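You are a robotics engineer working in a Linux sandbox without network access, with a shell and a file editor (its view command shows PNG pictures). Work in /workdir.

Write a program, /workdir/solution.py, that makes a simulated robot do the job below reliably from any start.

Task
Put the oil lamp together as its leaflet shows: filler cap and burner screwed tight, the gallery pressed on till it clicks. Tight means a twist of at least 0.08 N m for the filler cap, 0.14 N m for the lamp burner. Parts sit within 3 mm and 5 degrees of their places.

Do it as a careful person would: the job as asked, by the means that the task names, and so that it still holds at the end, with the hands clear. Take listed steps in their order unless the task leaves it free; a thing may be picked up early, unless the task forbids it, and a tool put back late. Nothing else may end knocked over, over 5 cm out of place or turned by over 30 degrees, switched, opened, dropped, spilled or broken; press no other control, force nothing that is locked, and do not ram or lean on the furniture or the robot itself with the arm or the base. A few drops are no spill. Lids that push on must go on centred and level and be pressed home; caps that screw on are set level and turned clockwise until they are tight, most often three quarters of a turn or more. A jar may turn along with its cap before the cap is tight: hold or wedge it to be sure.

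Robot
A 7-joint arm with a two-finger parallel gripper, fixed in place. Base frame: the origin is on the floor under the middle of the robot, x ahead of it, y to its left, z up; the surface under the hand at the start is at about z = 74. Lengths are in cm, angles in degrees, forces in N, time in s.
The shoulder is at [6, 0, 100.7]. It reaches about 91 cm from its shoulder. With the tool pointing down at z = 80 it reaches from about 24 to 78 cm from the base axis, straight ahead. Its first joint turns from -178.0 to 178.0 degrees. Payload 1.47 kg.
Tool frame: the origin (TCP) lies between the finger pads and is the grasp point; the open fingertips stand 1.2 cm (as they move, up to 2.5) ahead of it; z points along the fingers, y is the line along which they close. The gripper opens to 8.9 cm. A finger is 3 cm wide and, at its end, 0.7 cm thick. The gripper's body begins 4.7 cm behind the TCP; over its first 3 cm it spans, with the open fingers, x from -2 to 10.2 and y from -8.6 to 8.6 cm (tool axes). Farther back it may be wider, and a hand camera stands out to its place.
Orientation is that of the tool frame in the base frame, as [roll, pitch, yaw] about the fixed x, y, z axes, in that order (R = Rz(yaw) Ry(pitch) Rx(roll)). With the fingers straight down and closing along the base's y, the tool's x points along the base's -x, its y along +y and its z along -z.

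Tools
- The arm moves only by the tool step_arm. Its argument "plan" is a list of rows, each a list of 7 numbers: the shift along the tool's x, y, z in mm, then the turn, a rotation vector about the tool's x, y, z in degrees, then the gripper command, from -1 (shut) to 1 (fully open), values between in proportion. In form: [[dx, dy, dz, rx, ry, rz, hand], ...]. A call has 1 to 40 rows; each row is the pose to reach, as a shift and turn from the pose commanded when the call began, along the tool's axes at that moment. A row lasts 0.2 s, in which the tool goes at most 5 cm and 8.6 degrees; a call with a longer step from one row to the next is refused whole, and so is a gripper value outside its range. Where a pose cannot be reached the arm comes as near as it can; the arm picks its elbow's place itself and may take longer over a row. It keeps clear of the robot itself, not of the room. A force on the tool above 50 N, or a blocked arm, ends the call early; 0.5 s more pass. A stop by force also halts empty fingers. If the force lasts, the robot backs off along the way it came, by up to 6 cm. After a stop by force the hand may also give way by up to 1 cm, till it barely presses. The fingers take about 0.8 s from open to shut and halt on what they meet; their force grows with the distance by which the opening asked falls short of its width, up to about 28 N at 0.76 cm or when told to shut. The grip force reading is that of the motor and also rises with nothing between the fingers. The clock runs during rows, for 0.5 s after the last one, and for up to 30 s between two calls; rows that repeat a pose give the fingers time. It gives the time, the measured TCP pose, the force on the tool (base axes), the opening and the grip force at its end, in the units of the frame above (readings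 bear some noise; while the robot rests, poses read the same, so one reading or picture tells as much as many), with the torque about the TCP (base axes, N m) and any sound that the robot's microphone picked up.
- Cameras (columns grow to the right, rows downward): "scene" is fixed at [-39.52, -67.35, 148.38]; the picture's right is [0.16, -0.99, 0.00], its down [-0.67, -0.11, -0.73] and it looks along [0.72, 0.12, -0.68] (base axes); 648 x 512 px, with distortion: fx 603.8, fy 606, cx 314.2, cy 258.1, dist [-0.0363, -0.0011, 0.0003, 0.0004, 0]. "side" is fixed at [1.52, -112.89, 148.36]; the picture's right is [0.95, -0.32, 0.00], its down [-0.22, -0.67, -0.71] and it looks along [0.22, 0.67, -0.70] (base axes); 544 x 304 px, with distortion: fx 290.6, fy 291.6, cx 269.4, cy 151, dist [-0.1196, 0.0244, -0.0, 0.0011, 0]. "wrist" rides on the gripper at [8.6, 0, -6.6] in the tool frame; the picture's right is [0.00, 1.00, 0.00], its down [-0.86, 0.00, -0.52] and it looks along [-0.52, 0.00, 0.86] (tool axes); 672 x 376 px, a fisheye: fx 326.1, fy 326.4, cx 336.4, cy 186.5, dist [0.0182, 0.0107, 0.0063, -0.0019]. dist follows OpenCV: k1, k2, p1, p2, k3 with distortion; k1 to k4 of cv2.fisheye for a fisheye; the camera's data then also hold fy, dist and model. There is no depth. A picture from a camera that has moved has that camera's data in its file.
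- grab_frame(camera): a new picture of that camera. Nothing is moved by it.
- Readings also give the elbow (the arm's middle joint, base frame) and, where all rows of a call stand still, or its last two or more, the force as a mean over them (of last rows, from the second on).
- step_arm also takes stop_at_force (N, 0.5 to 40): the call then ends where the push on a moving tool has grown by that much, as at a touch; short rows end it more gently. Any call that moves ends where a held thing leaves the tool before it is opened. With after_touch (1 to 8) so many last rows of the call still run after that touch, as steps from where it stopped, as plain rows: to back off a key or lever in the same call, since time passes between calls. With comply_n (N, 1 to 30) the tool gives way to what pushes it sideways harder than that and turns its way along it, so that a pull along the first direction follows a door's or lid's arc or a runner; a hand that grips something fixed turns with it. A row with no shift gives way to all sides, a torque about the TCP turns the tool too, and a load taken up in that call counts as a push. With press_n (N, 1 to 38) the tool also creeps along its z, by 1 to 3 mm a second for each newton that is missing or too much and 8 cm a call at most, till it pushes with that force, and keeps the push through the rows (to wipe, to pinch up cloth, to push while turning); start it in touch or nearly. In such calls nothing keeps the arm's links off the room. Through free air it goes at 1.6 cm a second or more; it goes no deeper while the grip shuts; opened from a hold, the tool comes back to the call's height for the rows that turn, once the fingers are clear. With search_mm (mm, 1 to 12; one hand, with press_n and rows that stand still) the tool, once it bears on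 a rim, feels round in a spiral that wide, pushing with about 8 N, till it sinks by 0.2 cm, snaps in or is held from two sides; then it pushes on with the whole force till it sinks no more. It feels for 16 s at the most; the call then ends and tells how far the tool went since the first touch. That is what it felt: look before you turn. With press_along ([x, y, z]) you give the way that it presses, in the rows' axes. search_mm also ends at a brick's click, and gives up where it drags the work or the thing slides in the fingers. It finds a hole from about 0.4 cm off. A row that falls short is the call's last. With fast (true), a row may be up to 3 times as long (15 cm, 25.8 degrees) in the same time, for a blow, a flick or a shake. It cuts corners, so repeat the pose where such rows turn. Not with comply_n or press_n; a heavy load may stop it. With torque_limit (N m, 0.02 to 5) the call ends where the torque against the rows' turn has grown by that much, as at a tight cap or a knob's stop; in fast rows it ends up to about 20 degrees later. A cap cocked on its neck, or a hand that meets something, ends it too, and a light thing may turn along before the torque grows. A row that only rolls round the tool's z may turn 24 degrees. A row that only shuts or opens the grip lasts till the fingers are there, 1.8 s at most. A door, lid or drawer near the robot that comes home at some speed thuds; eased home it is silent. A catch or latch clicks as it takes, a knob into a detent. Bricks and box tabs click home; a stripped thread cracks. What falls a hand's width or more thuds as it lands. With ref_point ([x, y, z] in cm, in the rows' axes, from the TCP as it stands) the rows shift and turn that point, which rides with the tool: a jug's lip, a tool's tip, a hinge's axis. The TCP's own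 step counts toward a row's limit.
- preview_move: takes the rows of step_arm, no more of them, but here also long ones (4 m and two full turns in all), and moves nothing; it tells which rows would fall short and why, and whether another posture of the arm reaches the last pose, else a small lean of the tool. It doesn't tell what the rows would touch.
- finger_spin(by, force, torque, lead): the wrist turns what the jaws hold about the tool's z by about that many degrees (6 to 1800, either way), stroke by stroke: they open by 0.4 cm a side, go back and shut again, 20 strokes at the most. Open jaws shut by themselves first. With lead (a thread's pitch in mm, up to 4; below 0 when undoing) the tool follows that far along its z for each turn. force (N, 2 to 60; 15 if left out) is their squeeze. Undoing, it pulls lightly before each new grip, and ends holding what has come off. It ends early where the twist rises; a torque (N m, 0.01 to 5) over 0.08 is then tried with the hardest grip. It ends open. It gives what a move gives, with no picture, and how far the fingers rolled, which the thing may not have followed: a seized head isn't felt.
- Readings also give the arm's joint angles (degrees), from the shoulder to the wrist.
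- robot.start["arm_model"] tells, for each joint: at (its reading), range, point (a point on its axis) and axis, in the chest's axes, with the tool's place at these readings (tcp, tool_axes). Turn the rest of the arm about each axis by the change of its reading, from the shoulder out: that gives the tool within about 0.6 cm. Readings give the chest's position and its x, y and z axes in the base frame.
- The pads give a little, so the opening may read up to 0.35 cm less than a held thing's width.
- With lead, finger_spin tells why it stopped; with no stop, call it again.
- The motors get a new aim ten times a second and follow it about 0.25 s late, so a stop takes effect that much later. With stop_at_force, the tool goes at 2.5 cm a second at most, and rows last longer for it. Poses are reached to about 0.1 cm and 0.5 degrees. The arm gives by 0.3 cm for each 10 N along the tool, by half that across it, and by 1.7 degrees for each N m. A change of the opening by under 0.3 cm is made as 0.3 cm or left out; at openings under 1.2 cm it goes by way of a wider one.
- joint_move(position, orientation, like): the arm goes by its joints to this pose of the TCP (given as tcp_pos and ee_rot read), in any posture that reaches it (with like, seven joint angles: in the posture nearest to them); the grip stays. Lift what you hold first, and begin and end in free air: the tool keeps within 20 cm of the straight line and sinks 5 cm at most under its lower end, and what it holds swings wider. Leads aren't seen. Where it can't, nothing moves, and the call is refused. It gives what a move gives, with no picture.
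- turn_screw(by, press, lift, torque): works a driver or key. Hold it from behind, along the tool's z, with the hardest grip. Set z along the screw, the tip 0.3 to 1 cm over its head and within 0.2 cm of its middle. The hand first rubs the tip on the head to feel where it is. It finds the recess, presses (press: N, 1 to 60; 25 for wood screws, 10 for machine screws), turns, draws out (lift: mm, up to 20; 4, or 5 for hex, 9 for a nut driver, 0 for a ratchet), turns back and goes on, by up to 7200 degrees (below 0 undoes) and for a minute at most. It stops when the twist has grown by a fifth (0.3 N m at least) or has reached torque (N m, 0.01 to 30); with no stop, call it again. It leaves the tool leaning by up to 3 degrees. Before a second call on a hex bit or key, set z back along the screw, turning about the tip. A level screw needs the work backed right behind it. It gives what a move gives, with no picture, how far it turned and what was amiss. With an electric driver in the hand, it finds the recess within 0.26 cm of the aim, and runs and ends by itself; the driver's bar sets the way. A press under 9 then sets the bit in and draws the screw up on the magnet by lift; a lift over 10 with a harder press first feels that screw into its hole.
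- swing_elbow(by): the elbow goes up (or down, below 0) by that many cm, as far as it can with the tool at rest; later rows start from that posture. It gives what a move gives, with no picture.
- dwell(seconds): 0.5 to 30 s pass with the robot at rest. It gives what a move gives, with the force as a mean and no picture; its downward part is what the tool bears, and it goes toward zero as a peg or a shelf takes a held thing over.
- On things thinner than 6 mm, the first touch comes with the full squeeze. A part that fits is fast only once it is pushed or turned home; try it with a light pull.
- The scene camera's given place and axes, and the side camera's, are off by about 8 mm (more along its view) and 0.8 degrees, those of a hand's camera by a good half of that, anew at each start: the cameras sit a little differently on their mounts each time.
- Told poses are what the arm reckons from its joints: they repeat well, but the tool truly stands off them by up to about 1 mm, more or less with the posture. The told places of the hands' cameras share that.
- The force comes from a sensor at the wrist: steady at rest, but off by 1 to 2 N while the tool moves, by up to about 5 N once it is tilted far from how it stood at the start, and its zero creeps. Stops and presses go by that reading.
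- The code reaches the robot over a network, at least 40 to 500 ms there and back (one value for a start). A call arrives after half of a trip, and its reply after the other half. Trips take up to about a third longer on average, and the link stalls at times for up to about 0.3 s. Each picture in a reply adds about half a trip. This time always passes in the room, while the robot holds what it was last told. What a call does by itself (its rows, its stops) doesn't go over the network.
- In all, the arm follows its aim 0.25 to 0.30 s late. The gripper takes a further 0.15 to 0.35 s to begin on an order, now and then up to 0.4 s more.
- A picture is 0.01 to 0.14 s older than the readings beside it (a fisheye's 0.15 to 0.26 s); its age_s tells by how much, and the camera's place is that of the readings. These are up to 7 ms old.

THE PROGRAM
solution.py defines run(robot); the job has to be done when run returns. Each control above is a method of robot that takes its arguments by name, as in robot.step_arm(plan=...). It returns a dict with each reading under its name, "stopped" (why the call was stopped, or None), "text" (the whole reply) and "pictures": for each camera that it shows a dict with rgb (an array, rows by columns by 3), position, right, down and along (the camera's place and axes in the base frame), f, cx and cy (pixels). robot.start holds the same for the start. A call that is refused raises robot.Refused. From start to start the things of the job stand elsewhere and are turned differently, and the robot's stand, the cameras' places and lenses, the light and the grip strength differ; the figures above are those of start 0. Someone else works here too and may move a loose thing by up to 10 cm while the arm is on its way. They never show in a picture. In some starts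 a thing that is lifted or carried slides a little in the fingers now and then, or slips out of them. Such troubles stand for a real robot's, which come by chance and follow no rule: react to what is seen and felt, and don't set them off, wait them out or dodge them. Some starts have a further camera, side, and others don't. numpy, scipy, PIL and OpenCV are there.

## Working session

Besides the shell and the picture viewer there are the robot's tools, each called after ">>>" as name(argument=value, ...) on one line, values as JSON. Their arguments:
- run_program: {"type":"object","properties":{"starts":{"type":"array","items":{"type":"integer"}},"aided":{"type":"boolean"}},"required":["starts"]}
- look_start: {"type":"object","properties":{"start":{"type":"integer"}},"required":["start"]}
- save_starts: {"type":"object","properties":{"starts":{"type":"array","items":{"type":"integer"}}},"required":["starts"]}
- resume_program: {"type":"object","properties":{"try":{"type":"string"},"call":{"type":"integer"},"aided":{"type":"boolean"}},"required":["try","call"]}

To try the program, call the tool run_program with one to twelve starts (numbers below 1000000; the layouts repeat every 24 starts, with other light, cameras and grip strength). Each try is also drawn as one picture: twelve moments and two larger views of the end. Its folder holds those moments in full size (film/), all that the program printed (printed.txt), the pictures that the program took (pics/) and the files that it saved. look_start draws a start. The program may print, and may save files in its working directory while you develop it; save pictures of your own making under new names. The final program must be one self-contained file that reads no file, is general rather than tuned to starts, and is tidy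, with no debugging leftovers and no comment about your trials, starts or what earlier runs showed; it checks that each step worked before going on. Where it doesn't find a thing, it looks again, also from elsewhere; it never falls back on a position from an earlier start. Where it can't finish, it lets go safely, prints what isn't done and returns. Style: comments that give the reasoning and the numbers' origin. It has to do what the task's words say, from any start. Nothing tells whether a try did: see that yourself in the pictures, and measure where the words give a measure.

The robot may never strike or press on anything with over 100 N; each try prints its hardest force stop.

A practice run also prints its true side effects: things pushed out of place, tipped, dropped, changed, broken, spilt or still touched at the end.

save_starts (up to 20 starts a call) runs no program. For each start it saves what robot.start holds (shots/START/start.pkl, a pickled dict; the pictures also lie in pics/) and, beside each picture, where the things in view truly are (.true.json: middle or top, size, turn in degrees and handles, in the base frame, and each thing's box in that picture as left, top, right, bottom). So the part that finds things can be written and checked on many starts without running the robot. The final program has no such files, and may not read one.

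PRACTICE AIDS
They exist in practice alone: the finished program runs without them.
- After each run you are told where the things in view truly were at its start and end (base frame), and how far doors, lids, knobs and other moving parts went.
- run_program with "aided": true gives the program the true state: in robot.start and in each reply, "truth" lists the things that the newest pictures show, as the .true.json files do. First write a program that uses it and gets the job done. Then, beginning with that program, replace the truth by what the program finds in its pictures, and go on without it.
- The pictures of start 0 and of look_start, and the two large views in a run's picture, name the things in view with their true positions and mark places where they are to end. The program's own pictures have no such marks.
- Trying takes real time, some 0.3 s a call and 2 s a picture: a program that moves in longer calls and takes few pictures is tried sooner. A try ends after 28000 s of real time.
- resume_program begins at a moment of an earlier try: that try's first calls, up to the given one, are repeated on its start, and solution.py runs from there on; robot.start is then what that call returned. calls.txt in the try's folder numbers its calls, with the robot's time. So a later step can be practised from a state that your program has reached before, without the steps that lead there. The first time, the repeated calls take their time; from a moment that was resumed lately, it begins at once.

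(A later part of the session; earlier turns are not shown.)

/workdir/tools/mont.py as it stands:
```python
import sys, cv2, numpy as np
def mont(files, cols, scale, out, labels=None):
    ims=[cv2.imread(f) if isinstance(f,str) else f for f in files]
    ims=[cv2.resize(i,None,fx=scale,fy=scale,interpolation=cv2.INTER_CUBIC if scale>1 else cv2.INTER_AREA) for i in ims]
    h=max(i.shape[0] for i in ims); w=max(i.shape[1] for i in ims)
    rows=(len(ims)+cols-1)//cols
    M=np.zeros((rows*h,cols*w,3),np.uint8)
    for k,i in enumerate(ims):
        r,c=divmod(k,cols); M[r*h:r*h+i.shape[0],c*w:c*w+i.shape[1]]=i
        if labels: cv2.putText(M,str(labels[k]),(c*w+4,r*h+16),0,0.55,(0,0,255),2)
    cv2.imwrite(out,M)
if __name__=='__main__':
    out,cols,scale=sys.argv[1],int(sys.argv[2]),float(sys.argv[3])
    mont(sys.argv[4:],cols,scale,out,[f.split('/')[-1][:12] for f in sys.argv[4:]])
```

View /workdir/v/scene1.png

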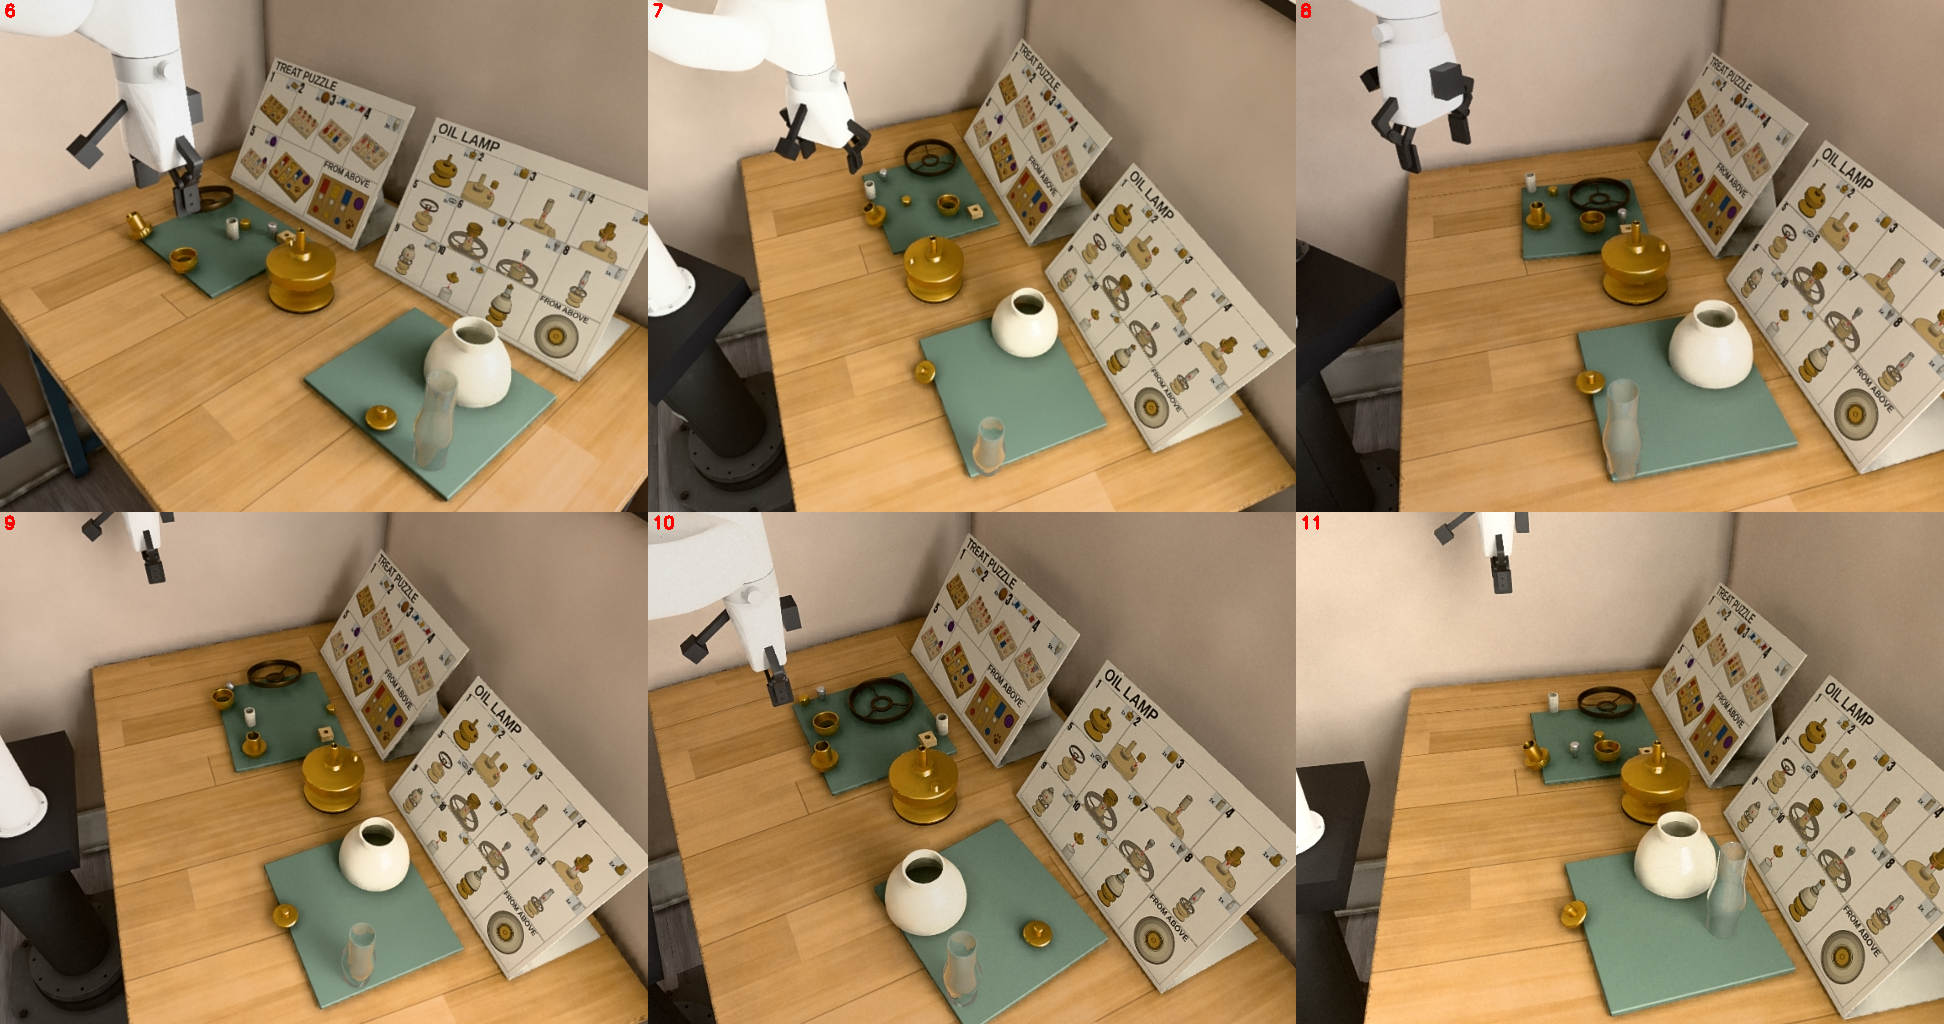

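View /workdir/v/scene2.png

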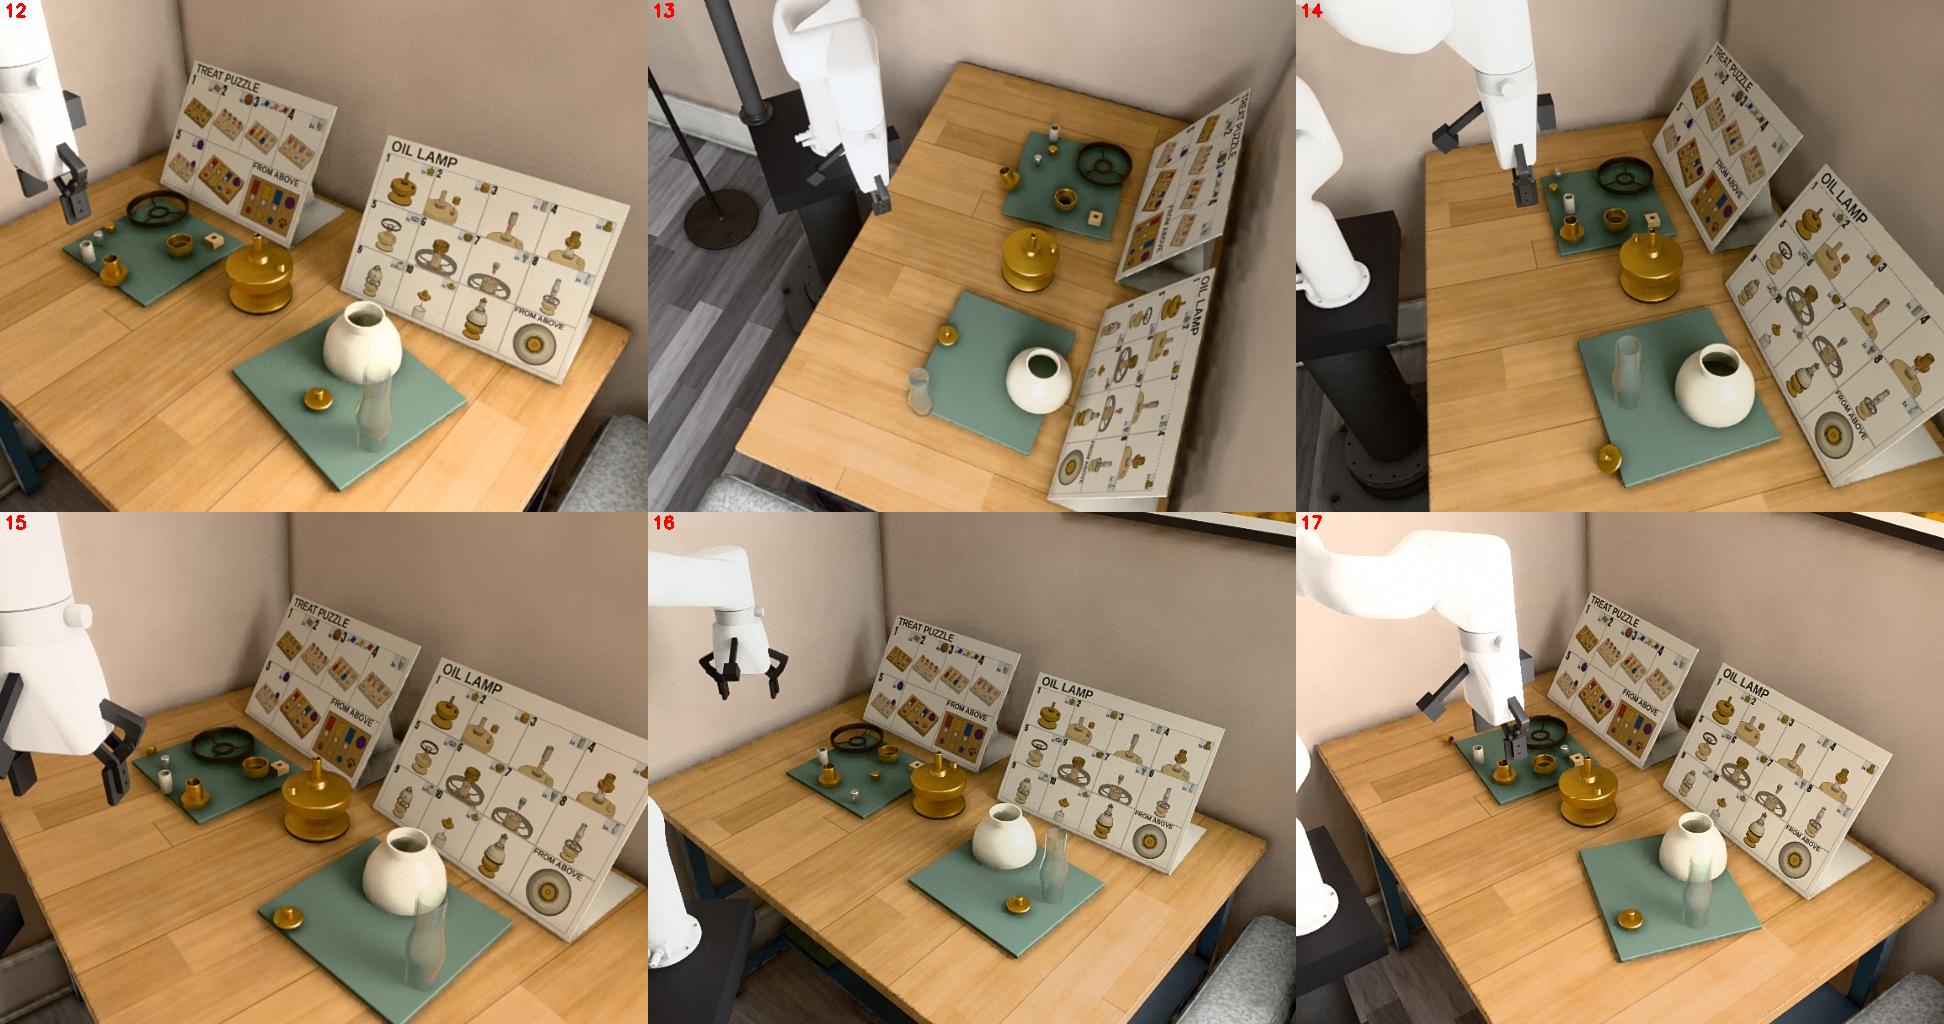

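View /workdir/v/scene3.png

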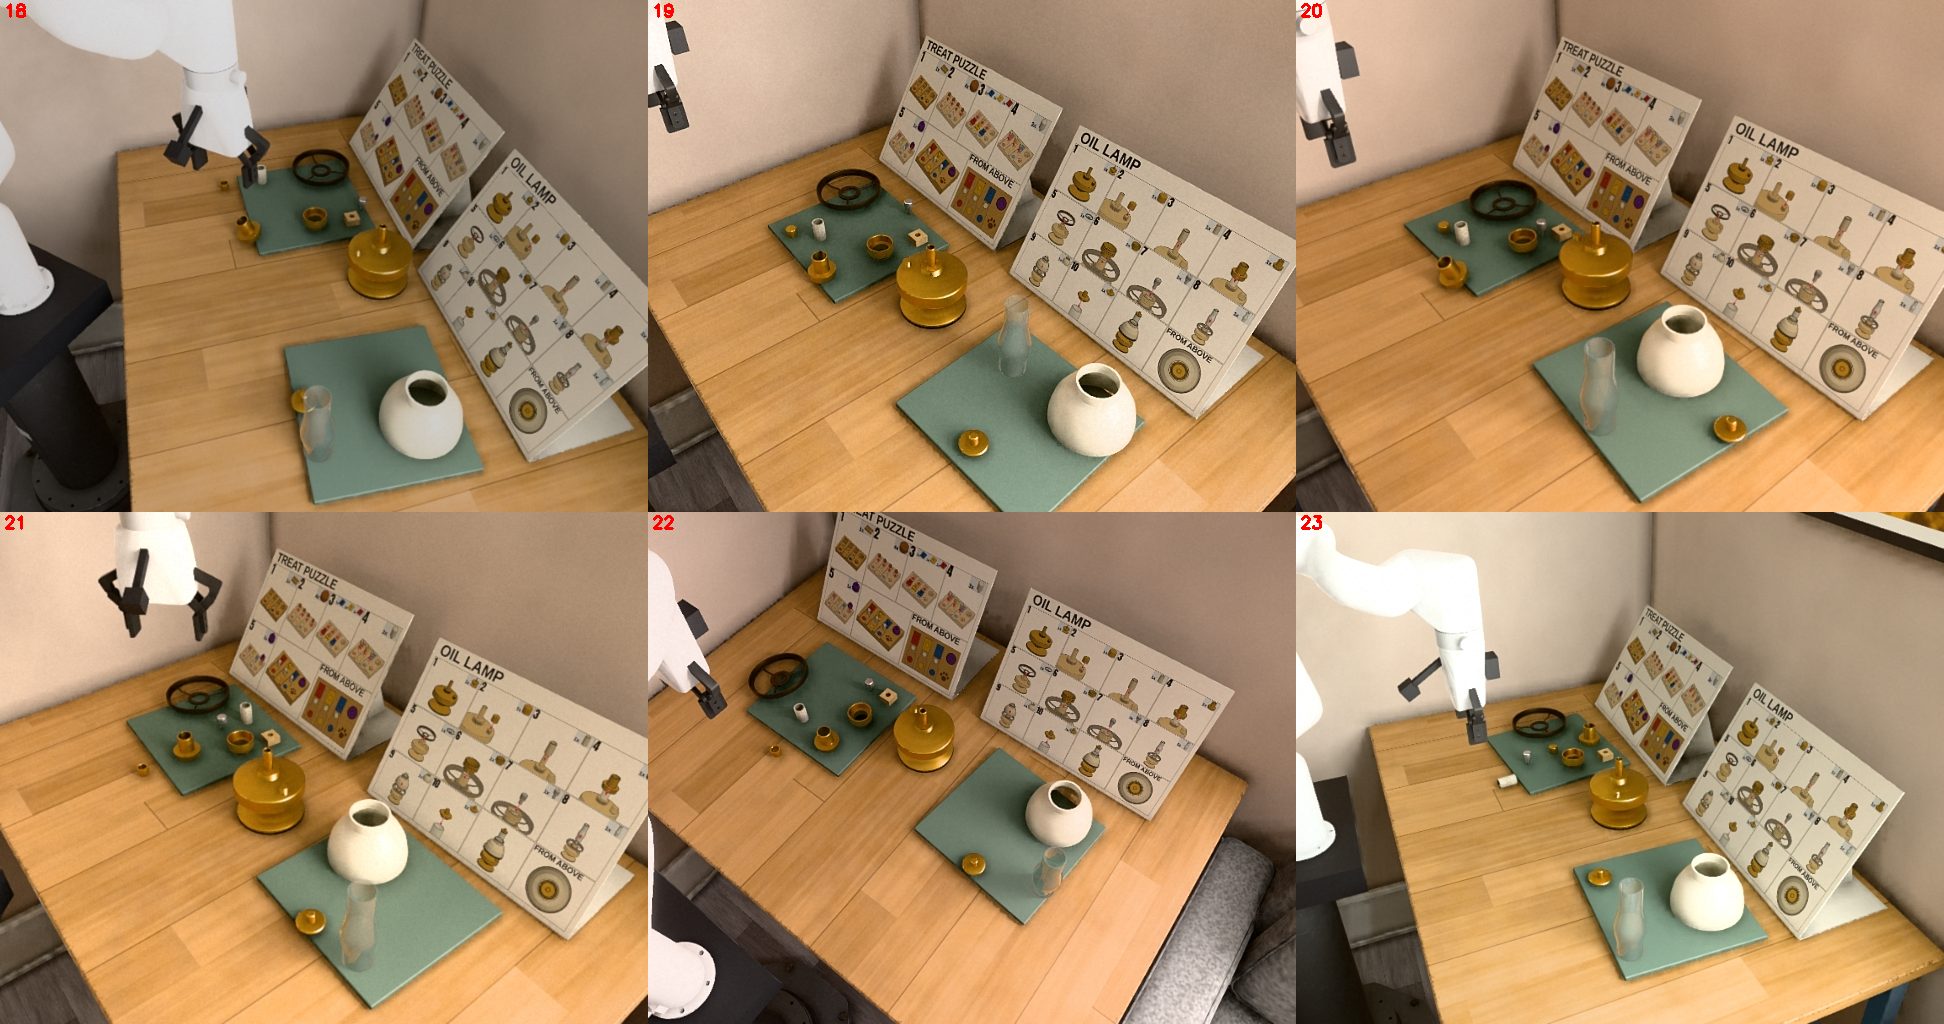

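>>> save_starts(starts=[24,25,26,27,28,29,30,31,32,33,34,35,36,37,38,39,40,41,42,43])

```text
shots/24: start.pkl, pics/000_scene.true.json, pics/000_wrist.true.json, pics/000_side.true.json
shots/25: start.pkl, pics/000_scene.true.json, pics/000_wrist.true.json, pics/000_side.true.json
shots/26: start.pkl, pics/000_scene.true.json, pics/000_wrist.true.json, pics/000_side.true.json
shots/27: start.pkl, pics/000_scene.true.json, pics/000_wrist.true.json, pics/000_side.true.json
shots/28: start.pkl, pics/000_scene.true.json, pics/000_wrist.true.json, pics/000_side.true.json
shots/29: start.pkl, pics/000_scene.true.json, pics/000_wrist.true.json, pics/000_side.true.json
shots/30: start.pkl, pics/000_scene.true.json, pics/000_wrist.true.json, pics/000_side.true.json
shots/31: start.pkl, pics/000_scene.true.json, pics/000_wrist.true.json, pics/000_side.true.json
shots/32: start.pkl, pics/000_scene.true.json, pics/000_wrist.true.json, pics/000_side.true.json
shots/33: start.pkl, pics/000_scene.true.json, pics/000_wrist.true.json, pics/000_side.true.json
shots/34: start.pkl, pics/000_scene.true.json, pics/000_wrist.true.json, pics/000_side.true.json
shots/35: start.pkl, pics/000_scene.true.json, pics/000_wrist.true.json, pics/000_side.true.json
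shots/36: start.pkl, pics/000_scene.true.json, pics/000_wrist.true.json, pics/000_side.true.json
shots/37: start.pkl, pics/000_scene.true.json, pics/000_wrist.true.json, pics/000_side.true.json
shots/38: start.pkl, pics/000_scene.true.json, pics/000_wrist.true.json, pics/000_side.true.json
shots/39: start.pkl, pics/000_scene.true.json, pics/000_wrist.true.json, pics/000_side.true.json
shots/40: start.pkl, pics/000_scene.true.json, pics/000_wrist.true.json, pics/000_side.true.json
shots/41: start.pkl, pics/000_scene.true.json, pics/000_wrist.true.json, pics/000_side.true.json
shots/42: start.pkl, pics/000_scene.true.json, pics/000_wrist.true.json, pics/000_side.true.json
shots/43: start.pkl, pics/000_scene.true.json, pics/000_wrist.true.json, pics/000_side.true.json
```

```bash
cd /workdir && python3 - <<'E'
import json,pickle,os
import numpy as np
def load(i):
    d=pickle.load(open(f'/workdir/shots/{i}/start.pkl','rb'))
    T={}
    for c in ['scene','wrist','side']:
        f=f'/workdir/shots/{i}/pics/000_{c}.true.json'
        if os.path.exists(f):
            for t in json.load(open(f))['things']: T[t['name']]=t
    return d,T
for i in range(0,20):
    d,T=load(i); d2,T2=load(i+24)
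    print(i,list(d2['pictures']),d['tcp_pos'],d2['tcp_pos'],d['pictures']['scene']['position'],d2['pictures']['scene']['position'], max(np.abs(np.array(T[n]['centre'])-T2[n]['centre']).max() for n in T if n in T2), d2['pictures']['wrist']['f'],d2['pictures']['wrist']['cx'])
for i in range(24):
    d,T=load(i)
    print(i,' '.join(f"{n.split()[-1][:4]}{np.hypot(t['centre'][0]-6,t['centre'][1]):.0f}" for n,t in sorted(T.items()) if 'board' not in n), T.get('burner board',''))
E
```

```text
0 ['scene', 'wrist', 'side'] [19.59, -47.74, 108.25] [4.69, -40.68, 105.51] [-39.52 -67.35 148.38] [-26.63 -87.47 150.99] 0.0 326.1 336.4
1 ['scene', 'wrist', 'side'] [39.79, 23.64, 104.93] [36.08, 3.42, 110.01] [  5.99 -98.13 174.38] [ 11.45 -78.6  140.56] 0.0 326.1 336.4
2 ['scene', 'wrist', 'side'] [34.79, 15.68, 103.71] [36.04, -29.03, 109.97] [ 24.48 -76.85 144.89] [ 27.16 -78.42 144.03] 0.0 326.1 336.4
3 ['scene', 'wrist', 'side'] [1.97, -49.21, 107.36] [25.79, -42.48, 106.76] [-22.25 -81.23 164.19] [-44.37 -61.55 148.91] 0.0 326.1 336.4
4 ['scene', 'wrist', 'side'] [19.14, -31.76, 111.53] [-0.91, -51.77, 109.75] [-44.51 -45.17 140.86] [-17.73 -54.32 171.24] 0.10000000000000142 326.1 336.4
5 ['scene', 'wrist', 'side'] [42.03, -19.33, 103.81] [37.58, -11.03, 111.63] [  6.31  37.46 161.61] [ -0.53 -68.6  147.4 ] 0.0 326.1 336.4
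6 ['scene', 'wrist', 'side'] [39.93, -22.94, 106.1] [44.94, -2.77, 110.99] [  8.26 -86.59 144.12] [ -27.12 -139.88  183.28] 0.0 326.1 336.4
7 ['scene', 'wrist', 'side'] [28.25, -34.47, 105.48] [43.55, -15.65, 106.27] [-28.49 -84.67 164.38] [ -63.21 -103.35  171.71] 0.0 326.1 336.4
8 ['scene', 'wrist', 'side'] [37.81, 19.04, 107.47] [39.13, 36.33, 104.49] [ 95.53 -32.25 142.35] [ 81.32 -45.45 191.39] 0.0 326.1 336.4
9 ['scene', 'wrist', 'side'] [44.28, 20.88, 110.43] [22.56, -36.83, 111.51] [ 42.11 -82.22 162.12] [ 44.19 -82.17 164.32] 0.0 326.1 336.4
10 ['scene', 'wrist', 'side'] [46.99, 6.85, 102.89] [37.05, -27.71, 108.66] [ 39.15 -70.58 159.73] [ 22.18  41.15 168.7 ] 0.0 326.1 336.4
11 ['scene', 'wrist', 'side'] [47.46, 23.8, 108.79] [36.76, -38.46, 105.9] [ 44.33 -86.82 141.42] [ 33.75 -64.17 166.98] 0.0 326.1 336.4
12 ['scene', 'wrist', 'side'] [35.01, -20.87, 110.52] [41.99, 11.77, 104.44] [  4.84 -87.04 150.49] [  24.45 -102.78  144.07] 0.0 326.1 336.4
13 ['scene', 'wrist', 'side'] [4.3, -47.43, 108.47] [34.71, -39.8, 108.2] [ -11.09 -120.42  197.73] [-77.28 -80.27 165.81] 0.0 326.1 336.4
14 ['scene', 'wrist', 'side'] [45.78, -20.96, 108.17] [43.32, -16.3, 102.08] [ 44.14 -88.14 156.26] [ 44.22 -93.72 148.92] 0.0 326.1 336.4
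15 ['scene', 'wrist', 'side'] [-2.26, -40.62, 109.86] [38.48, -25.73, 110.36] [-46.15 -71.89 141.04] [-35.29 -93.28 140.7 ] 0.0 326.1 336.4
16 ['scene', 'wrist', 'side'] [44.77, -11.59, 103.36] [19.36, -34.33, 109.06] [-80.06 -46.94 161.04] [-45.23 -66.16 144.72] 0.0 326.1 336.4
17 ['scene', 'wrist', 'side'] [37.36, -24.7, 112.32] [45.11, 4.74, 105.42] [   3.09 -100.98  165.22] [  27.72 -111.94  163.02] 0.0 326.1 336.4
18 ['scene', 'wrist', 'side'] [26.48, -38.84, 103.94] [38.05, -10.79, 112.82] [-29.55 -87.47 155.98] [-42.38 -65.3  153.29] 0.0 326.1 336.4
19 ['scene', 'wrist', 'side'] [36.74, 13.55, 110.16] [32.51, -31.32, 111.21] [ 18.8  -82.73 156.09] [  25.25 -105.72  187.51] 0.0 326.1 336.4
0 gall62 cove59 cap59 spre70 burn55 chim51 font58 shad77 ring68 wick46 
1 gall60 cove75 cap58 spre51 burn57 chim59 font60 shad70 ring72 wick69 {'name': 'burner board', 'centre': [62.6, 23.2, 75.3], 'size': [28.0, 26.0, 2.6], 'yaw': -95.0, 'tilt': 0, 'foot_top_z': [74.0, 76.6], 'box': [291, 93, 370, 147]}
2 gall74 cove69 cap62 spre68 burn47 chim61 font65 shad55 ring68 wick56 {'name': 'burner board', 'centre': [64.4, 19.8, 75.3], 'size': [28.0, 26.0, 2.6], 'yaw': -87.0, 'tilt': 0, 'foot_top_z': [74.0, 76.6], 'box': [201, 133, 265, 173]}
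3 gall65 cove59 cap60 spre70 burn50 chim68 font65 shad76 ring71 wick56 
4 gall65 cove69 cap57 spre70 burn57 chim63 font61 shad81 ring76 wick61 
5 gall62 cove73 cap72 spre59 burn48 chim58 font63 shad63 ring69 wick56 
6 gall48 cove69 cap65 spre67 burn50 chim75 font63 shad83 ring67 wick61 
7 gall65 cove59 cap56 spre56 burn48 chim77 font58 shad76 ring69 wick50 {'name': 'burner board', 'centre': [54.4, -38.3, 75.3], 'size': [28.0, 26.0, 2.6], 'yaw': -134.0, 'tilt': 0, 'foot_top_z': [74.0, 76.6], 'box': [203, 120, 272, 166]}
8 gall64 cove59 cap64 spre70 burn55 chim68 font66 shad76 ring71 wick62 
9 gall50 cove61 cap71 spre55 burn51 chim75 font65 shad73 ring66 wick53 {'name': 'burner board', 'centre': [64.7, 9.4, 75.3], 'size': [28.0, 26.0, 2.6], 'yaw': -93.0, 'tilt': 0, 'foot_top_z': [74.0, 76.6], 'box': [202, 119, 271, 171]}
10 gall55 cove74 cap59 spre61 burn49 chim63 font61 shad57 ring68 wick72 {'name': 'burner board', 'centre': [64.5, 20.0, 75.3], 'size': [28.0, 26.0, 2.6], 'yaw': -90.0, 'tilt': 0, 'foot_top_z': [74.0, 76.6], 'box': [188, 124, 257, 172]}
11 gall60 cove54 cap62 spre54 burn46 chim75 font65 shad67 ring72 wick61 {'name': 'burner board', 'centre': [64.5, 20.0, 75.3], 'size': [28.0, 26.0, 2.6], 'yaw': -90.0, 'tilt': 0, 'foot_top_z': [74.0, 76.6], 'box': [202, 137, 264, 173]}
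12 gall60 cove68 cap58 spre53 burn47 chim75 font66 shad77 ring69 wick48 
13 gall62 cove64 cap56 spre53 burn47 chim76 font62 shad83 ring69 wick57 
14 gall59 cove67 cap51 spre55 burn49 chim65 font64 shad78 ring68 wick51 
15 gall65 cove58 cap57 spre54 burn51 chim77 font68 shad76 ring67 wick49 
16 gall69 cove63 cap60 spre50 burn54 chim70 font63 shad66 ring73 wick61 {'name': 'burner board', 'centre': [59.1, -31.6, 75.3], 'size': [28.0, 26.0, 2.6], 'yaw': -134.0, 'tilt': 0, 'foot_top_z': [74.0, 76.6], 'box': [214, 130, 275, 166]}
17 gall58 cove59 cap57 spre65 burn50 chim71 font59 shad73 ring68 wick52 
18 gall61 cove62 cap49 spre72 burn46 chim67 font71 shad80 ring71 wick57 {'name': 'burner board', 'centre': [56.2, -35.0, 75.3], 'size': [28.0, 26.0, 2.6], 'yaw': -135.0, 'tilt': 0, 'foot_top_z': [74.0, 76.6], 'box': [202, 124, 271, 170]}
19 gall58 cove62 cap50 spre70 burn46 chim69 font60 shad80 ring67 wick53 {'name': 'burner board', 'centre': [63.4, 9.8, 75.3], 'size': [28.0, 26.0, 2.6], 'yaw': -90.0, 'tilt': 0, 'foot_top_z': [74.0, 76.6], 'box': [209, 114, 276, 163]}
20 gall62 cove73 cap58 spre67 burn47 chim55 font65 shad69 ring71 wick57 
21 gall64 cove64 cap46 spre65 burn55 chim71 font61 shad74 ring69 wick70 {'name': 'burner board', 'centre': [55.9, -38.0, 75.3], 'size': [28.0, 26.0, 2.6], 'yaw': -139.0, 'tilt': 0, 'foot_top_z': [74.0, 76.6], 'box': [210, 121, 275, 162]}
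22 gall61 cove55 cap47 spre69 burn52 chim66 font63 shad75 ring66 wick56 
23 gall60 cove62 cap59 spre51 burn68 chim72 font65 shad82 ring63 wick44 
```

```bash
cd /workdir && cat > tools/base.py <<'E'
import numpy as np, pickle, time, cv2
from scipy.spatial.transform import Rotation as Rot
def rpy(e): return Rot.from_euler('xyz', e, degrees=True).as_matrix()
def to_rpy(R): return Rot.from_matrix(R).as_euler('xyz', degrees=True).tolist()
def rot(axis,deg): 
    a=np.asarray(axis,float); return Rot.from_rotvec(a/np.linalg.norm(a)*np.radians(deg)).as_matrix()
DOWN=np.diag([-1.,1,-1])
def tool(az, tilt=0, roll=0):
    "az: heading; tilt: fingers lean outward; roll about tool z"
    return rot([0,0,1],az)@rot([0,1,0],-tilt)@DOWN@rot([0,0,1],roll)
class Arm:
    def __init__(s,robot):
        s.r=robot; s.take(robot.start); s.hand=1.0; s.n=0; s.truth={}
        s.take(robot.start)
    def take(s,d):
        s.d=d
        if 'tcp_pos' in d:
            s.p=np.array(d['tcp_pos'],float); s.R=rpy(d['ee_rot'])
        if hasattr(s,'truth'):
            for t in d.get('truth',[]) or []: s.truth[t['name']]=t
        return d
    def rows(s,p,R,step=4.0,astep=7.5,hand=None):
        dp=s.R.T@(np.asarray(p)-s.p); rv=Rot.from_matrix(s.R.T@R).as_rotvec(degrees=True)
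        n=int(max(1,np.ceil(np.linalg.norm(dp)/step),np.ceil(np.linalg.norm(rv)/astep)))
        h=s.hand if hand is None else hand
        return [[*(dp*10*k/n),*(rv*k/n),h] for k in range(1,n+1)]
    def go(s,p,R=None,step=4.0,astep=7.5,**kw):
        R=s.R if R is None else R
        rows=s.rows(p,R,step,astep)
        while len(rows)>39:
            s.take(s.r.step_arm(plan=[[float(x) for x in r] for r in rows[:39]],**kw)); rows=s.rows(p,R,step,astep)
        d=s.take(s.r.step_arm(plan=[[float(x) for x in r] for r in rows+[rows[-1]]],**kw))
        print('go',np.round(p,2),'err',np.round(s.p-p,2),round(np.degrees(Rot.from_matrix(s.R.T@R).magnitude()),2),'F',d['force'],'w',d['gripper_width'],d['stopped'],list(d.get('pictures',{})),'t',d['clock'])
        return d
    def grip(s,h,n=1):
        s.hand=h
        d=s.take(s.r.step_arm(plan=[[0,0,0,0,0,0,float(h)]]*n))
        print('grip',h,'w',d['gripper_width'],'gf',d['grip_force'],'F',d['force'],d['stopped'],'t',d['clock'])
        return d
    def shot(s,name,cam='wrist'):
        d=s.r.grab_frame(camera=cam); s.take(d)
        pic=d['pictures'][cam]
        pickle.dump(dict(pic=pic,p=s.p,R=s.R,truth=dict(s.truth),w=s.d.get('gripper_width')),open(f'{name}.pkl','wb'))
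        return pic
    def look(s,target,az,elev,dist,roll=0):
        "put wrist camera so that it looks at target from elevation elev, heading az"
        R=tool(az,90-elev-31.1,0)
        al=R@np.array([-0.5166,0,0.8562]); R=rot(al,roll)@R
        cam=np.asarray(target)-al*dist
        return cam-R@np.array([8.6,0,-6.6]),R
E
cat tools/base.py > solution.py; cat >> solution.py <<'E'
def run(robot):
    import os
    print(os.getcwd(), os.listdir('.'), os.cpu_count(), [m for m in dir(robot) if not m.startswith('_')])
    a=Arm(robot)
    print(robot.start.keys())
    t=time.time(); d=robot.grab_frame(camera='wrist'); print(time.time()-t,d.keys(),d['text'])
    for name in ['lamp font','lamp burner','flame spreader','filler cap','chimney gallery','tube wick','shade ring']:
        c=np.array(a.truth[name]['centre']); az=np.degrees(np.arctan2(c[1],c[0]-6))
        if name=='lamp font': c=c+[0,0,3]
        for k,(el,dist) in enumerate([(60,22 if name in('lamp font','shade ring') else 19),(45,22)]):
            p,R=a.look(c,az,el,dist)
            a.go([a.p[0],a.p[1],max(a.p[2],92)]) if a.p[2]<91 else None
            a.go([p[0],p[1],max(p[2],92)],R)
            t=time.time(); d=a.go(p,R); t1=time.time()
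            a.shot(name.split()[-1]+str(k)); print('times',t1-t,time.time()-t1)
    print(d['text'])
E
```

```text
(no output)
```

>>> run_program(starts=[1], aided=true)

```text
start 1: the program ran to its end; ended at 70 s after 54 calls; force stops 0; side effects: none; picture: runs/004_start1/film.png
truly, at the start (base frame, cm): lamp font middle [65.9, -4.7, 80.8], turned -162.0 degrees; tube wick middle [73.4, 13.8, 77.0], turned 68.0 degrees; shade ring middle [71.1, 29.6, 75.9], turned 86.0 degrees; flame spreader middle [51.7, 22.6, 76.7], turned 163.0 degrees; lamp chimney middle [51.3, -37.4, 82.2], turned 69.0 degrees; lamp shade middle [71.3, -25.5, 79.5], turned -20.0 degrees; dust cover middle [67.2, -42.6, 76.4], turned 97.0 degrees; filler cap middle [57.5, 26.0, 75.9], turned 156.0 degrees; lamp burner middle [51.8, 33.6, 77.3], turned 118.0 degrees; chimney gallery middle [64.7, 14.2, 76.5], turned -81.0 degrees; burner board middle [62.6, 23.2, 75.3], turned -95.0 degrees
truly, at the end (base frame, cm): lamp font middle [65.9, -4.7, 80.8], turned -162.0 degrees; tube wick middle [73.4, 13.8, 77.0], turned 68.0 degrees; shade ring middle [71.1, 29.6, 75.9], turned 86.0 degrees; flame spreader middle [51.7, 22.6, 76.7], turned 163.0 degrees; lamp chimney middle [51.3, -37.4, 82.2], turned 69.0 degrees; lamp shade middle [71.3, -25.5, 79.5], turned -20.0 degrees; dust cover middle [67.2, -42.6, 76.4], turned 97.0 degrees; filler cap middle [57.5, 26.0, 75.9], turned 156.0 degrees; lamp burner middle [51.8, 33.6, 77.3], turned 118.0 degrees; chimney gallery middle [64.7, 14.2, 76.5], turned -81.0 degrees; burner board middle [62.6, 23.2, 75.3], turned -95.0 degrees; treat puzzle leaflet middle [91.9, 20.0, 87.3], turned -90.0 degrees
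e [] t 37.8
go [52.48 23.47 87.11] err [-0.03 -0.04 -0.03] 0.33 F [-0.4, 0.0, 0.0] w 8.87 None [] t 39.2
times 0.7064075469970703 1.2836768627166748
go [52.45 23.43 92.  ] err [-0.02 -0.04  0.02] 0.14 F [-0.3, 0.0, -0.2] w 8.87 None [] t 41.1
go [63.7  13.96 92.  ] err [ 0.    0.06 -0.04] 0.3 F [-0.5, -0.1, -0.1] w 8.87 None [] t 42.9
go [63.7  13.96 86.19] err [ 0.11 -0.01 -0.04] 0.36 F [-0.2, 0.2, 0.1] w 8.87 None [] t 44.4
times 0.7259337902069092 1.304711103439331
go [63.81 13.95 92.  ] err [-0.08 -0.04  0.03] 0.0 F [-0.1, 0.1, -0.2] w 8.87 None [] t 46.3
go [59.23 12.88 92.  ] err [0.04 0.04 0.03] 0.49 F [-0.5, -0.1, -0.3] w 8.87 None [] t 47.8
go [59.23 12.88 87.71] err [ 0.02 -0.07 -0.01] 0.42 F [-0.6, 0.2, 0.1] w 8.87 None [] t 49.3
times 0.7172071933746338 0.9352688789367676
go [59.25 12.81 92.  ] err [-0.02  0.03  0.04] 0.3 F [0.0, 0.2, -0.4] w 8.87 None [] t 51.1
go [72.39 13.59 92.  ] err [-0.04 -0.12 -0.09] 0.1 F [0.1, 0.0, -0.4] w 8.87 None [] t 53.1
go [72.39 13.59 86.69] err [-0.01  0.05  0.01] 0.1 F [0.0, 0.0, -0.2] w 8.87 None [] t 54.6
times 1.1000401973724365 1.0014123916625977
go [72.38 13.64 92.  ] err [0.03 0.03 0.04] 0.0 F [-0.2, -0.2, -0.1] w 8.87 None [] t 56.5
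go [67.89 12.67 92.  ] err [ 0.05  0.02 -0.03] 0.23 F [-0.3, 0.2, -0.3] w 8.87 None [] t 58.0
go [67.89 12.67 88.21] err [-0.02 -0.    0.05] 0.07 F [-0.3, 0.0, -0.3] w 8.87 None [] t 59.2
times 0.9163248538970947 1.0415301322937012
go [67.87 12.67 92.  ] err [-0.06  0.01 -0.02] 0.0 F [-0.6, 0.0, -0.3] w 8.87 None [] t 60.9
go [68.8  28.55 92.  ] err [ 0.07 -0.01  0.01] 0.4 F [-0.3, -0.5, -0.3] w 8.87 None [] t 62.9
go [68.8  28.55 88.19] err [ 0.06 -0.04 -0.04] 0.35 F [-0.4, -0.2, 0.2] w 8.87 None [] t 64.3
times 0.9432437419891357 0.9253740310668945
go [68.86 28.51 92.  ] err [-0.05  0.05  0.04] 0.14 F [0.1, 0.0, -0.4] w 8.87 None [] t 66.1
go [65.98 27.27 92.  ] err [ 0.02  0.01 -0.01] 0.3 F [-0.5, 0.3, -0.2] w 8.87 None [] t 67.7
go [65.98 27.27 87.11] err [-0.01  0.03  0.01] 0.45 F [-0.8, 0.2, -0.5] w 8.87 None [] t 69.2
times 0.7408676147460938 0.8941860198974609
clock: 69.2
tcp_pos: [65.97, 27.3, 87.12]
ee_rot: [179.9, 14.0, -156.0]
force: [-0.8, 0.2, -0.5]
moment: [-0.02, -0.13, -0.02]
gripper_width: 8.87
grip_force: 0.0
joint angles: [-21.2, 53.6, 64.8, 89.0, -58.3, 58.4, -148.3]
elbow: [31.01, -4.59, 116.29]
joints allow a turn about the tool's z of: [360.0, -30.0]
chest position: [0.02, -0.0, 100.71]
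chest axes: [[1.0, 0.0, 0.0], [0.0, 1.0, 0.0], [0.0, 0.0, 1.0]]
```

```bash
cd /workdir && ls runs/004_start1 runs/004_start1/pics | head -60; head -12 runs/004_start1/printed.txt; python3 - <<'E'
import sys,pickle,glob; sys.path.insert(0,'tools')
from mont import mont
import cv2
ns=['font0','font1','burner0','burner1','spreader0','spreader1','cap0','gallery0','gallery1','wick0','ring0','ring1']
ims=[pickle.load(open(f'runs/004_start1/{n}.pkl','rb'))['pic']['rgb'][:,:,::-1] for n in ns]
mont(ims,3,1,'v/a.png',ns)
E
```

```text
runs/004_start1:
burner0.pkl
burner1.pkl
calls.txt
cap0.pkl
cap1.pkl
film
film.png
font0.pkl
font1.pkl
gallery0.pkl
gallery1.pkl
pics
printed.txt
ring0.pkl
ring1.pkl
solution.py
spreader0.pkl
spreader1.pkl
wick0.pkl
wick1.pkl

runs/004_start1/pics:
000_scene.json
000_scene.png
000_side.json
000_side.png
000_wrist.json
000_wrist.png
001_wrist.json
001_wrist.png
005_wrist.json
005_wrist.png
008_wrist.json
008_wrist.png
012_wrist.json
012_wrist.png
017_wrist.json
017_wrist.png
022_wrist.json
022_wrist.png
027_wrist.json
027_wrist.png
032_wrist.json
032_wrist.png
037_wrist.json
037_wrist.png
042_wrist.json
042_wrist.png
046_wrist.json
046_wrist.png
051_wrist.json
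051_wrist.png
056_wrist.json
056_wrist.png
061_wrist.json
061_wrist.png
066_wrist.json
066_wrist.png
/workdir/runs/004_start1 ['.link', 'solution.py', 'printed.txt', 'pics'] 2 ['Refused', 'start']
dict_keys(['stopped', 'text', 'clock', 'tcp_pos', 'ee_rot', 'force', 'moment', 'gripper_width', 'grip_force', 'joint angles', 'elbow', 'chest position', 'chest axes', 'truth', 'pictures', 'arm_model'])
1.0312447547912598 dict_keys(['stopped', 'text', 'taken', 'truth', 'pictures']) taken
go [63.38 -4.5  96.09] err [ 0.01 -0.03  0.06] 0.22 F [0.0, 0.1, 0.4] w 8.87 None [] t 3.7
go [63.38 -4.5  96.09] err [ 0.   -0.01 -0.08] 0.32 F [-0.1, -0.2, -0.1] w 8.87 None [] t 5.1
times 0.6606876850128174 1.014542818069458
go [60.29 -4.26 95.01] err [-0.03  0.04  0.04] 0.09 F [-0.3, 0.3, 0.0] w 8.87 None [] t 7.2
go [60.29 -4.26 95.01] err [-0.01  0.04  0.04] 0.1 F [-0.3, 0.2, -0.1] w 8.87 None [] t 8.4
times 0.6090259552001953 0.8616361618041992
go [50.97 32.99 92.  ] err [0.11 0.01 0.03] 0.36 F [-0.3, -0.2, -0.4] w 8.87 None [] t 12.1
go [50.97 32.99 86.99] err [-0.06 -0.02 -0.02] 0.14 F [0.0, -0.5, 0.1] w 8.87 None [] t 13.5
times 0.946648359298706 1.0413179397583008
```

View /workdir/v/a.png

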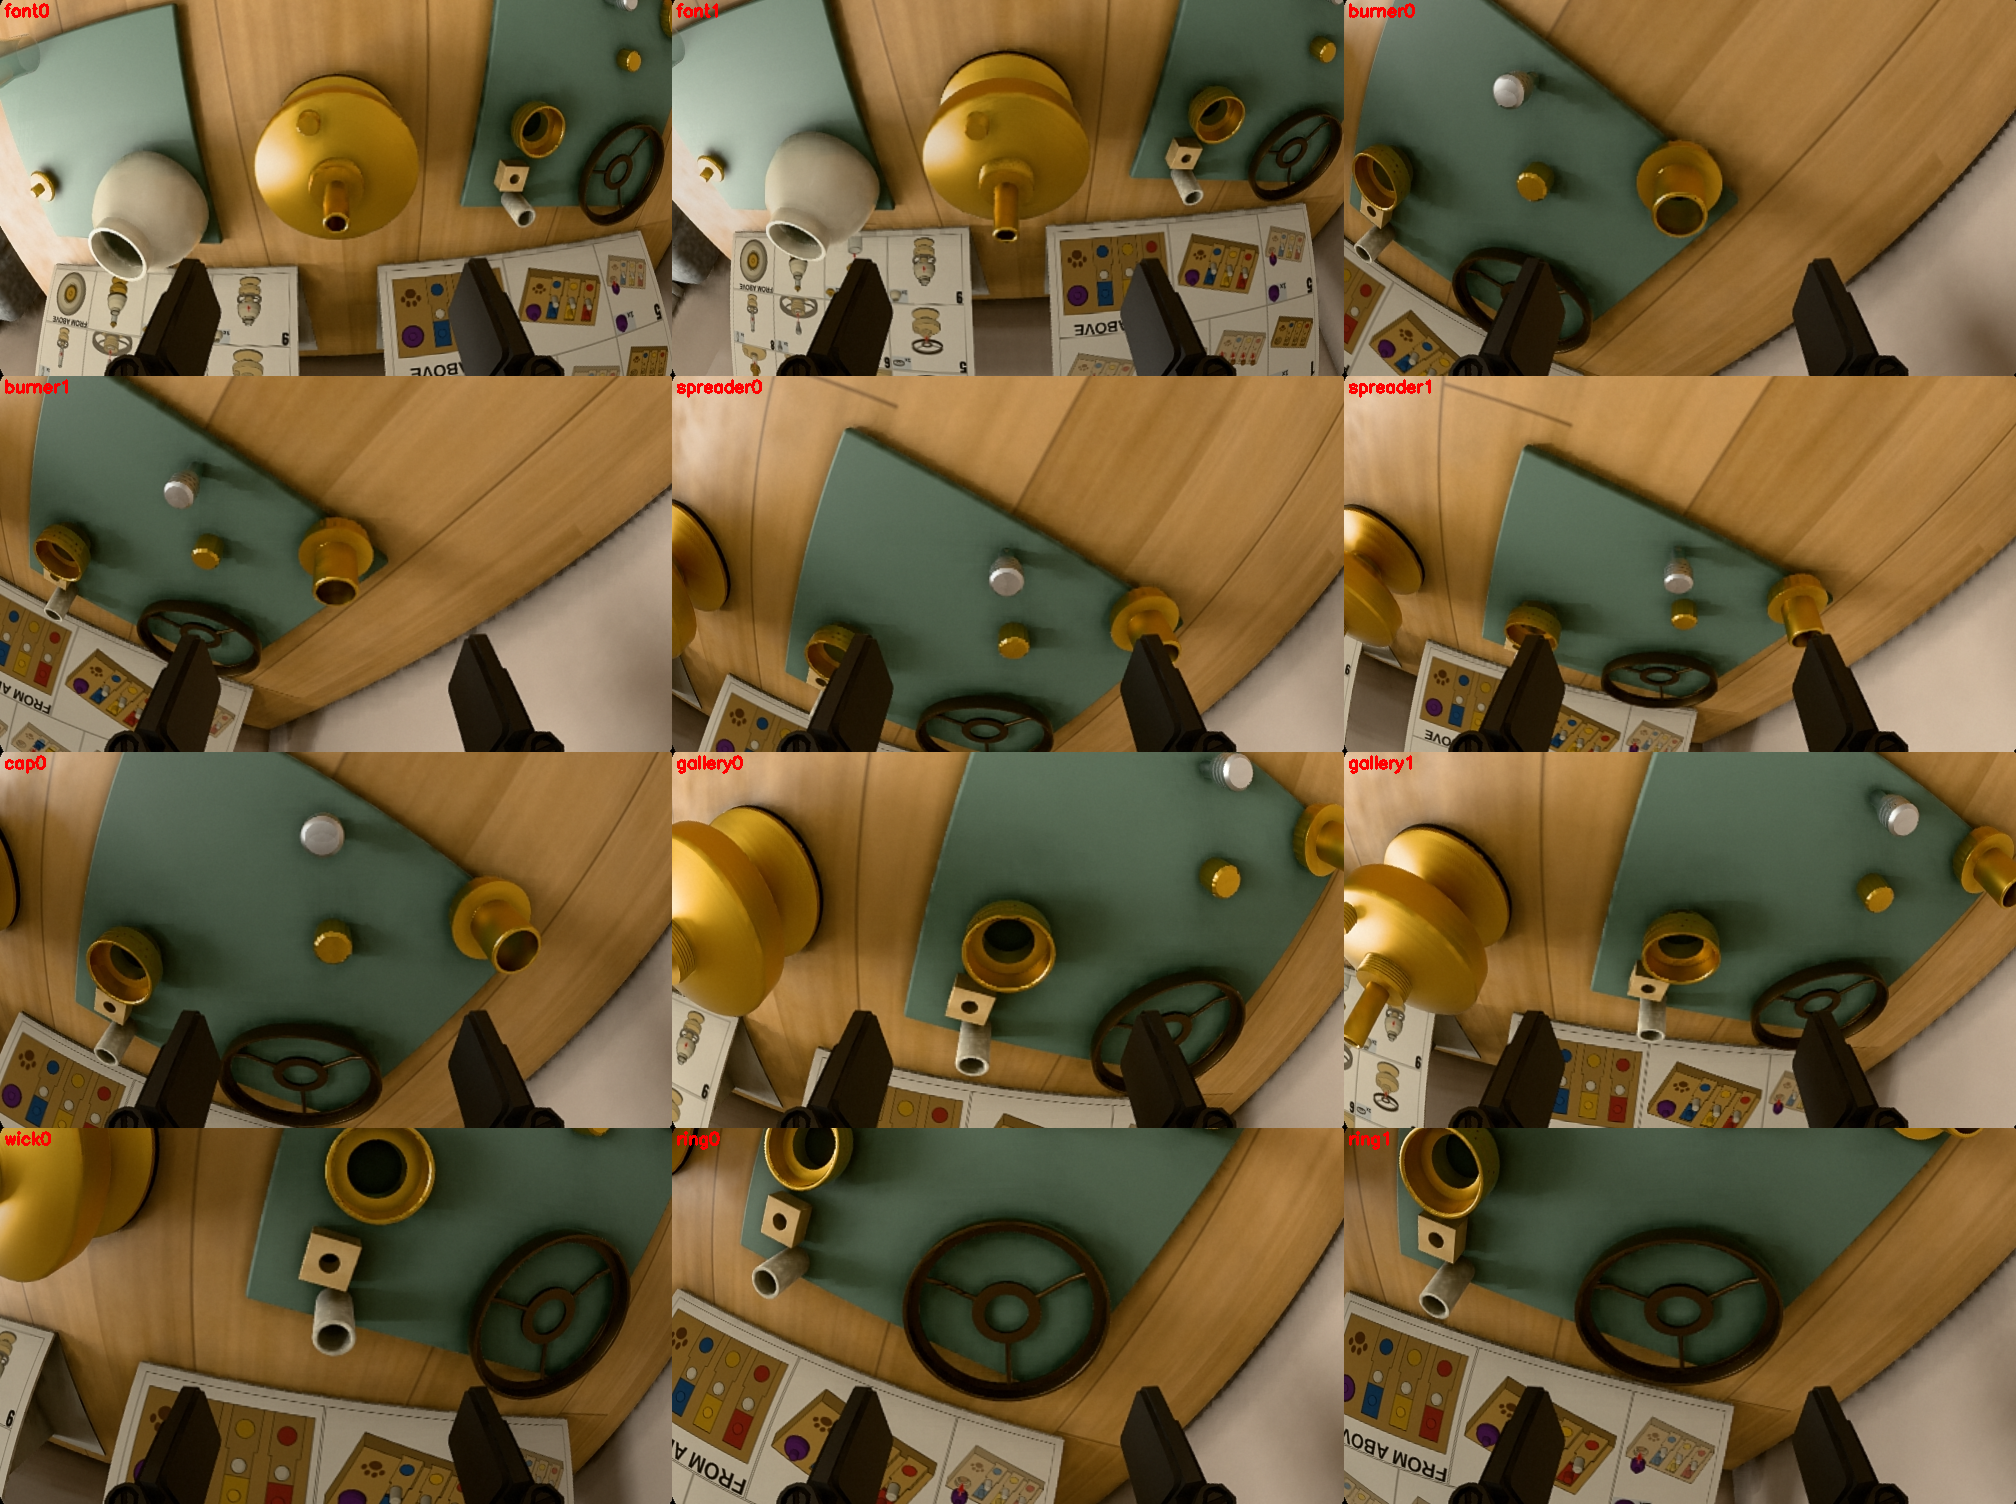

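```bash
cd /workdir && cat tools/base.py > solution.py; cat >> solution.py <<'E'
def run(robot):
    a=Arm(robot)
    def view(name,c,az,el,dist,safe=96):
        p,R=a.look(c,az,el,dist)
        z=max(p[2],safe)
        if a.p[2]<z-1: a.go([a.p[0],a.p[1],z])
        a.go([p[0],p[1],z],R)
        a.go(p,R,stop_at_force=5) if p[2]<z-1 else None
        a.shot(name)
    def C(n): return np.array(a.truth[n]['centre'])
    def AZ(c): return np.degrees(np.arctan2(c[1],c[0]-6))
    c=C('lamp font')
    view('fontlow',c+[0,0,0],AZ(c),10,24)
    view('fonttop',c+[0,0,4],AZ(c),10,19)
    view('fonttop2',c+[0,0,4],AZ(c)+20,50,15)
    view('fonttop3',c+[0,0,4],AZ(c),80,15)
    for n in ['lamp burner','flame spreader']:
        c=C(n); view(n.split()[-1]+'low',c,AZ(c),20,15,90)
    for n in ['filler cap','chimney gallery','tube wick','shade ring','lamp burner','flame spreader']:
        c=C(n); view(n.split()[-1]+'mid',c,AZ(c)-(30 if 'ring' in n else 0),40,16,92)
        if 'wick' not in n and 'ring' not in n: view(n.split()[-1]+'top',c,AZ(c),85,15,92)
    c=C('lamp chimney'); view('chimlow',c,AZ(c),10,22,100);view('chimmid',c+[0,0,5],AZ(c),50,18,100)
    c=C('lamp shade'); view('shadelow',c,AZ(c)+5,15,24,100); view('shademid',c+[0,0,3],AZ(c),55,19,100)
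    c=C('dust cover'); view('covermid',c,-10,35,15,100); view('coverlow',c,-10,20,15,100)
    view('leaf0',[88,-30,92],0,10,27,102)
    view('leaf1',[88,-15,92],0,10,25,102)
E
```

```text
(no output)
```

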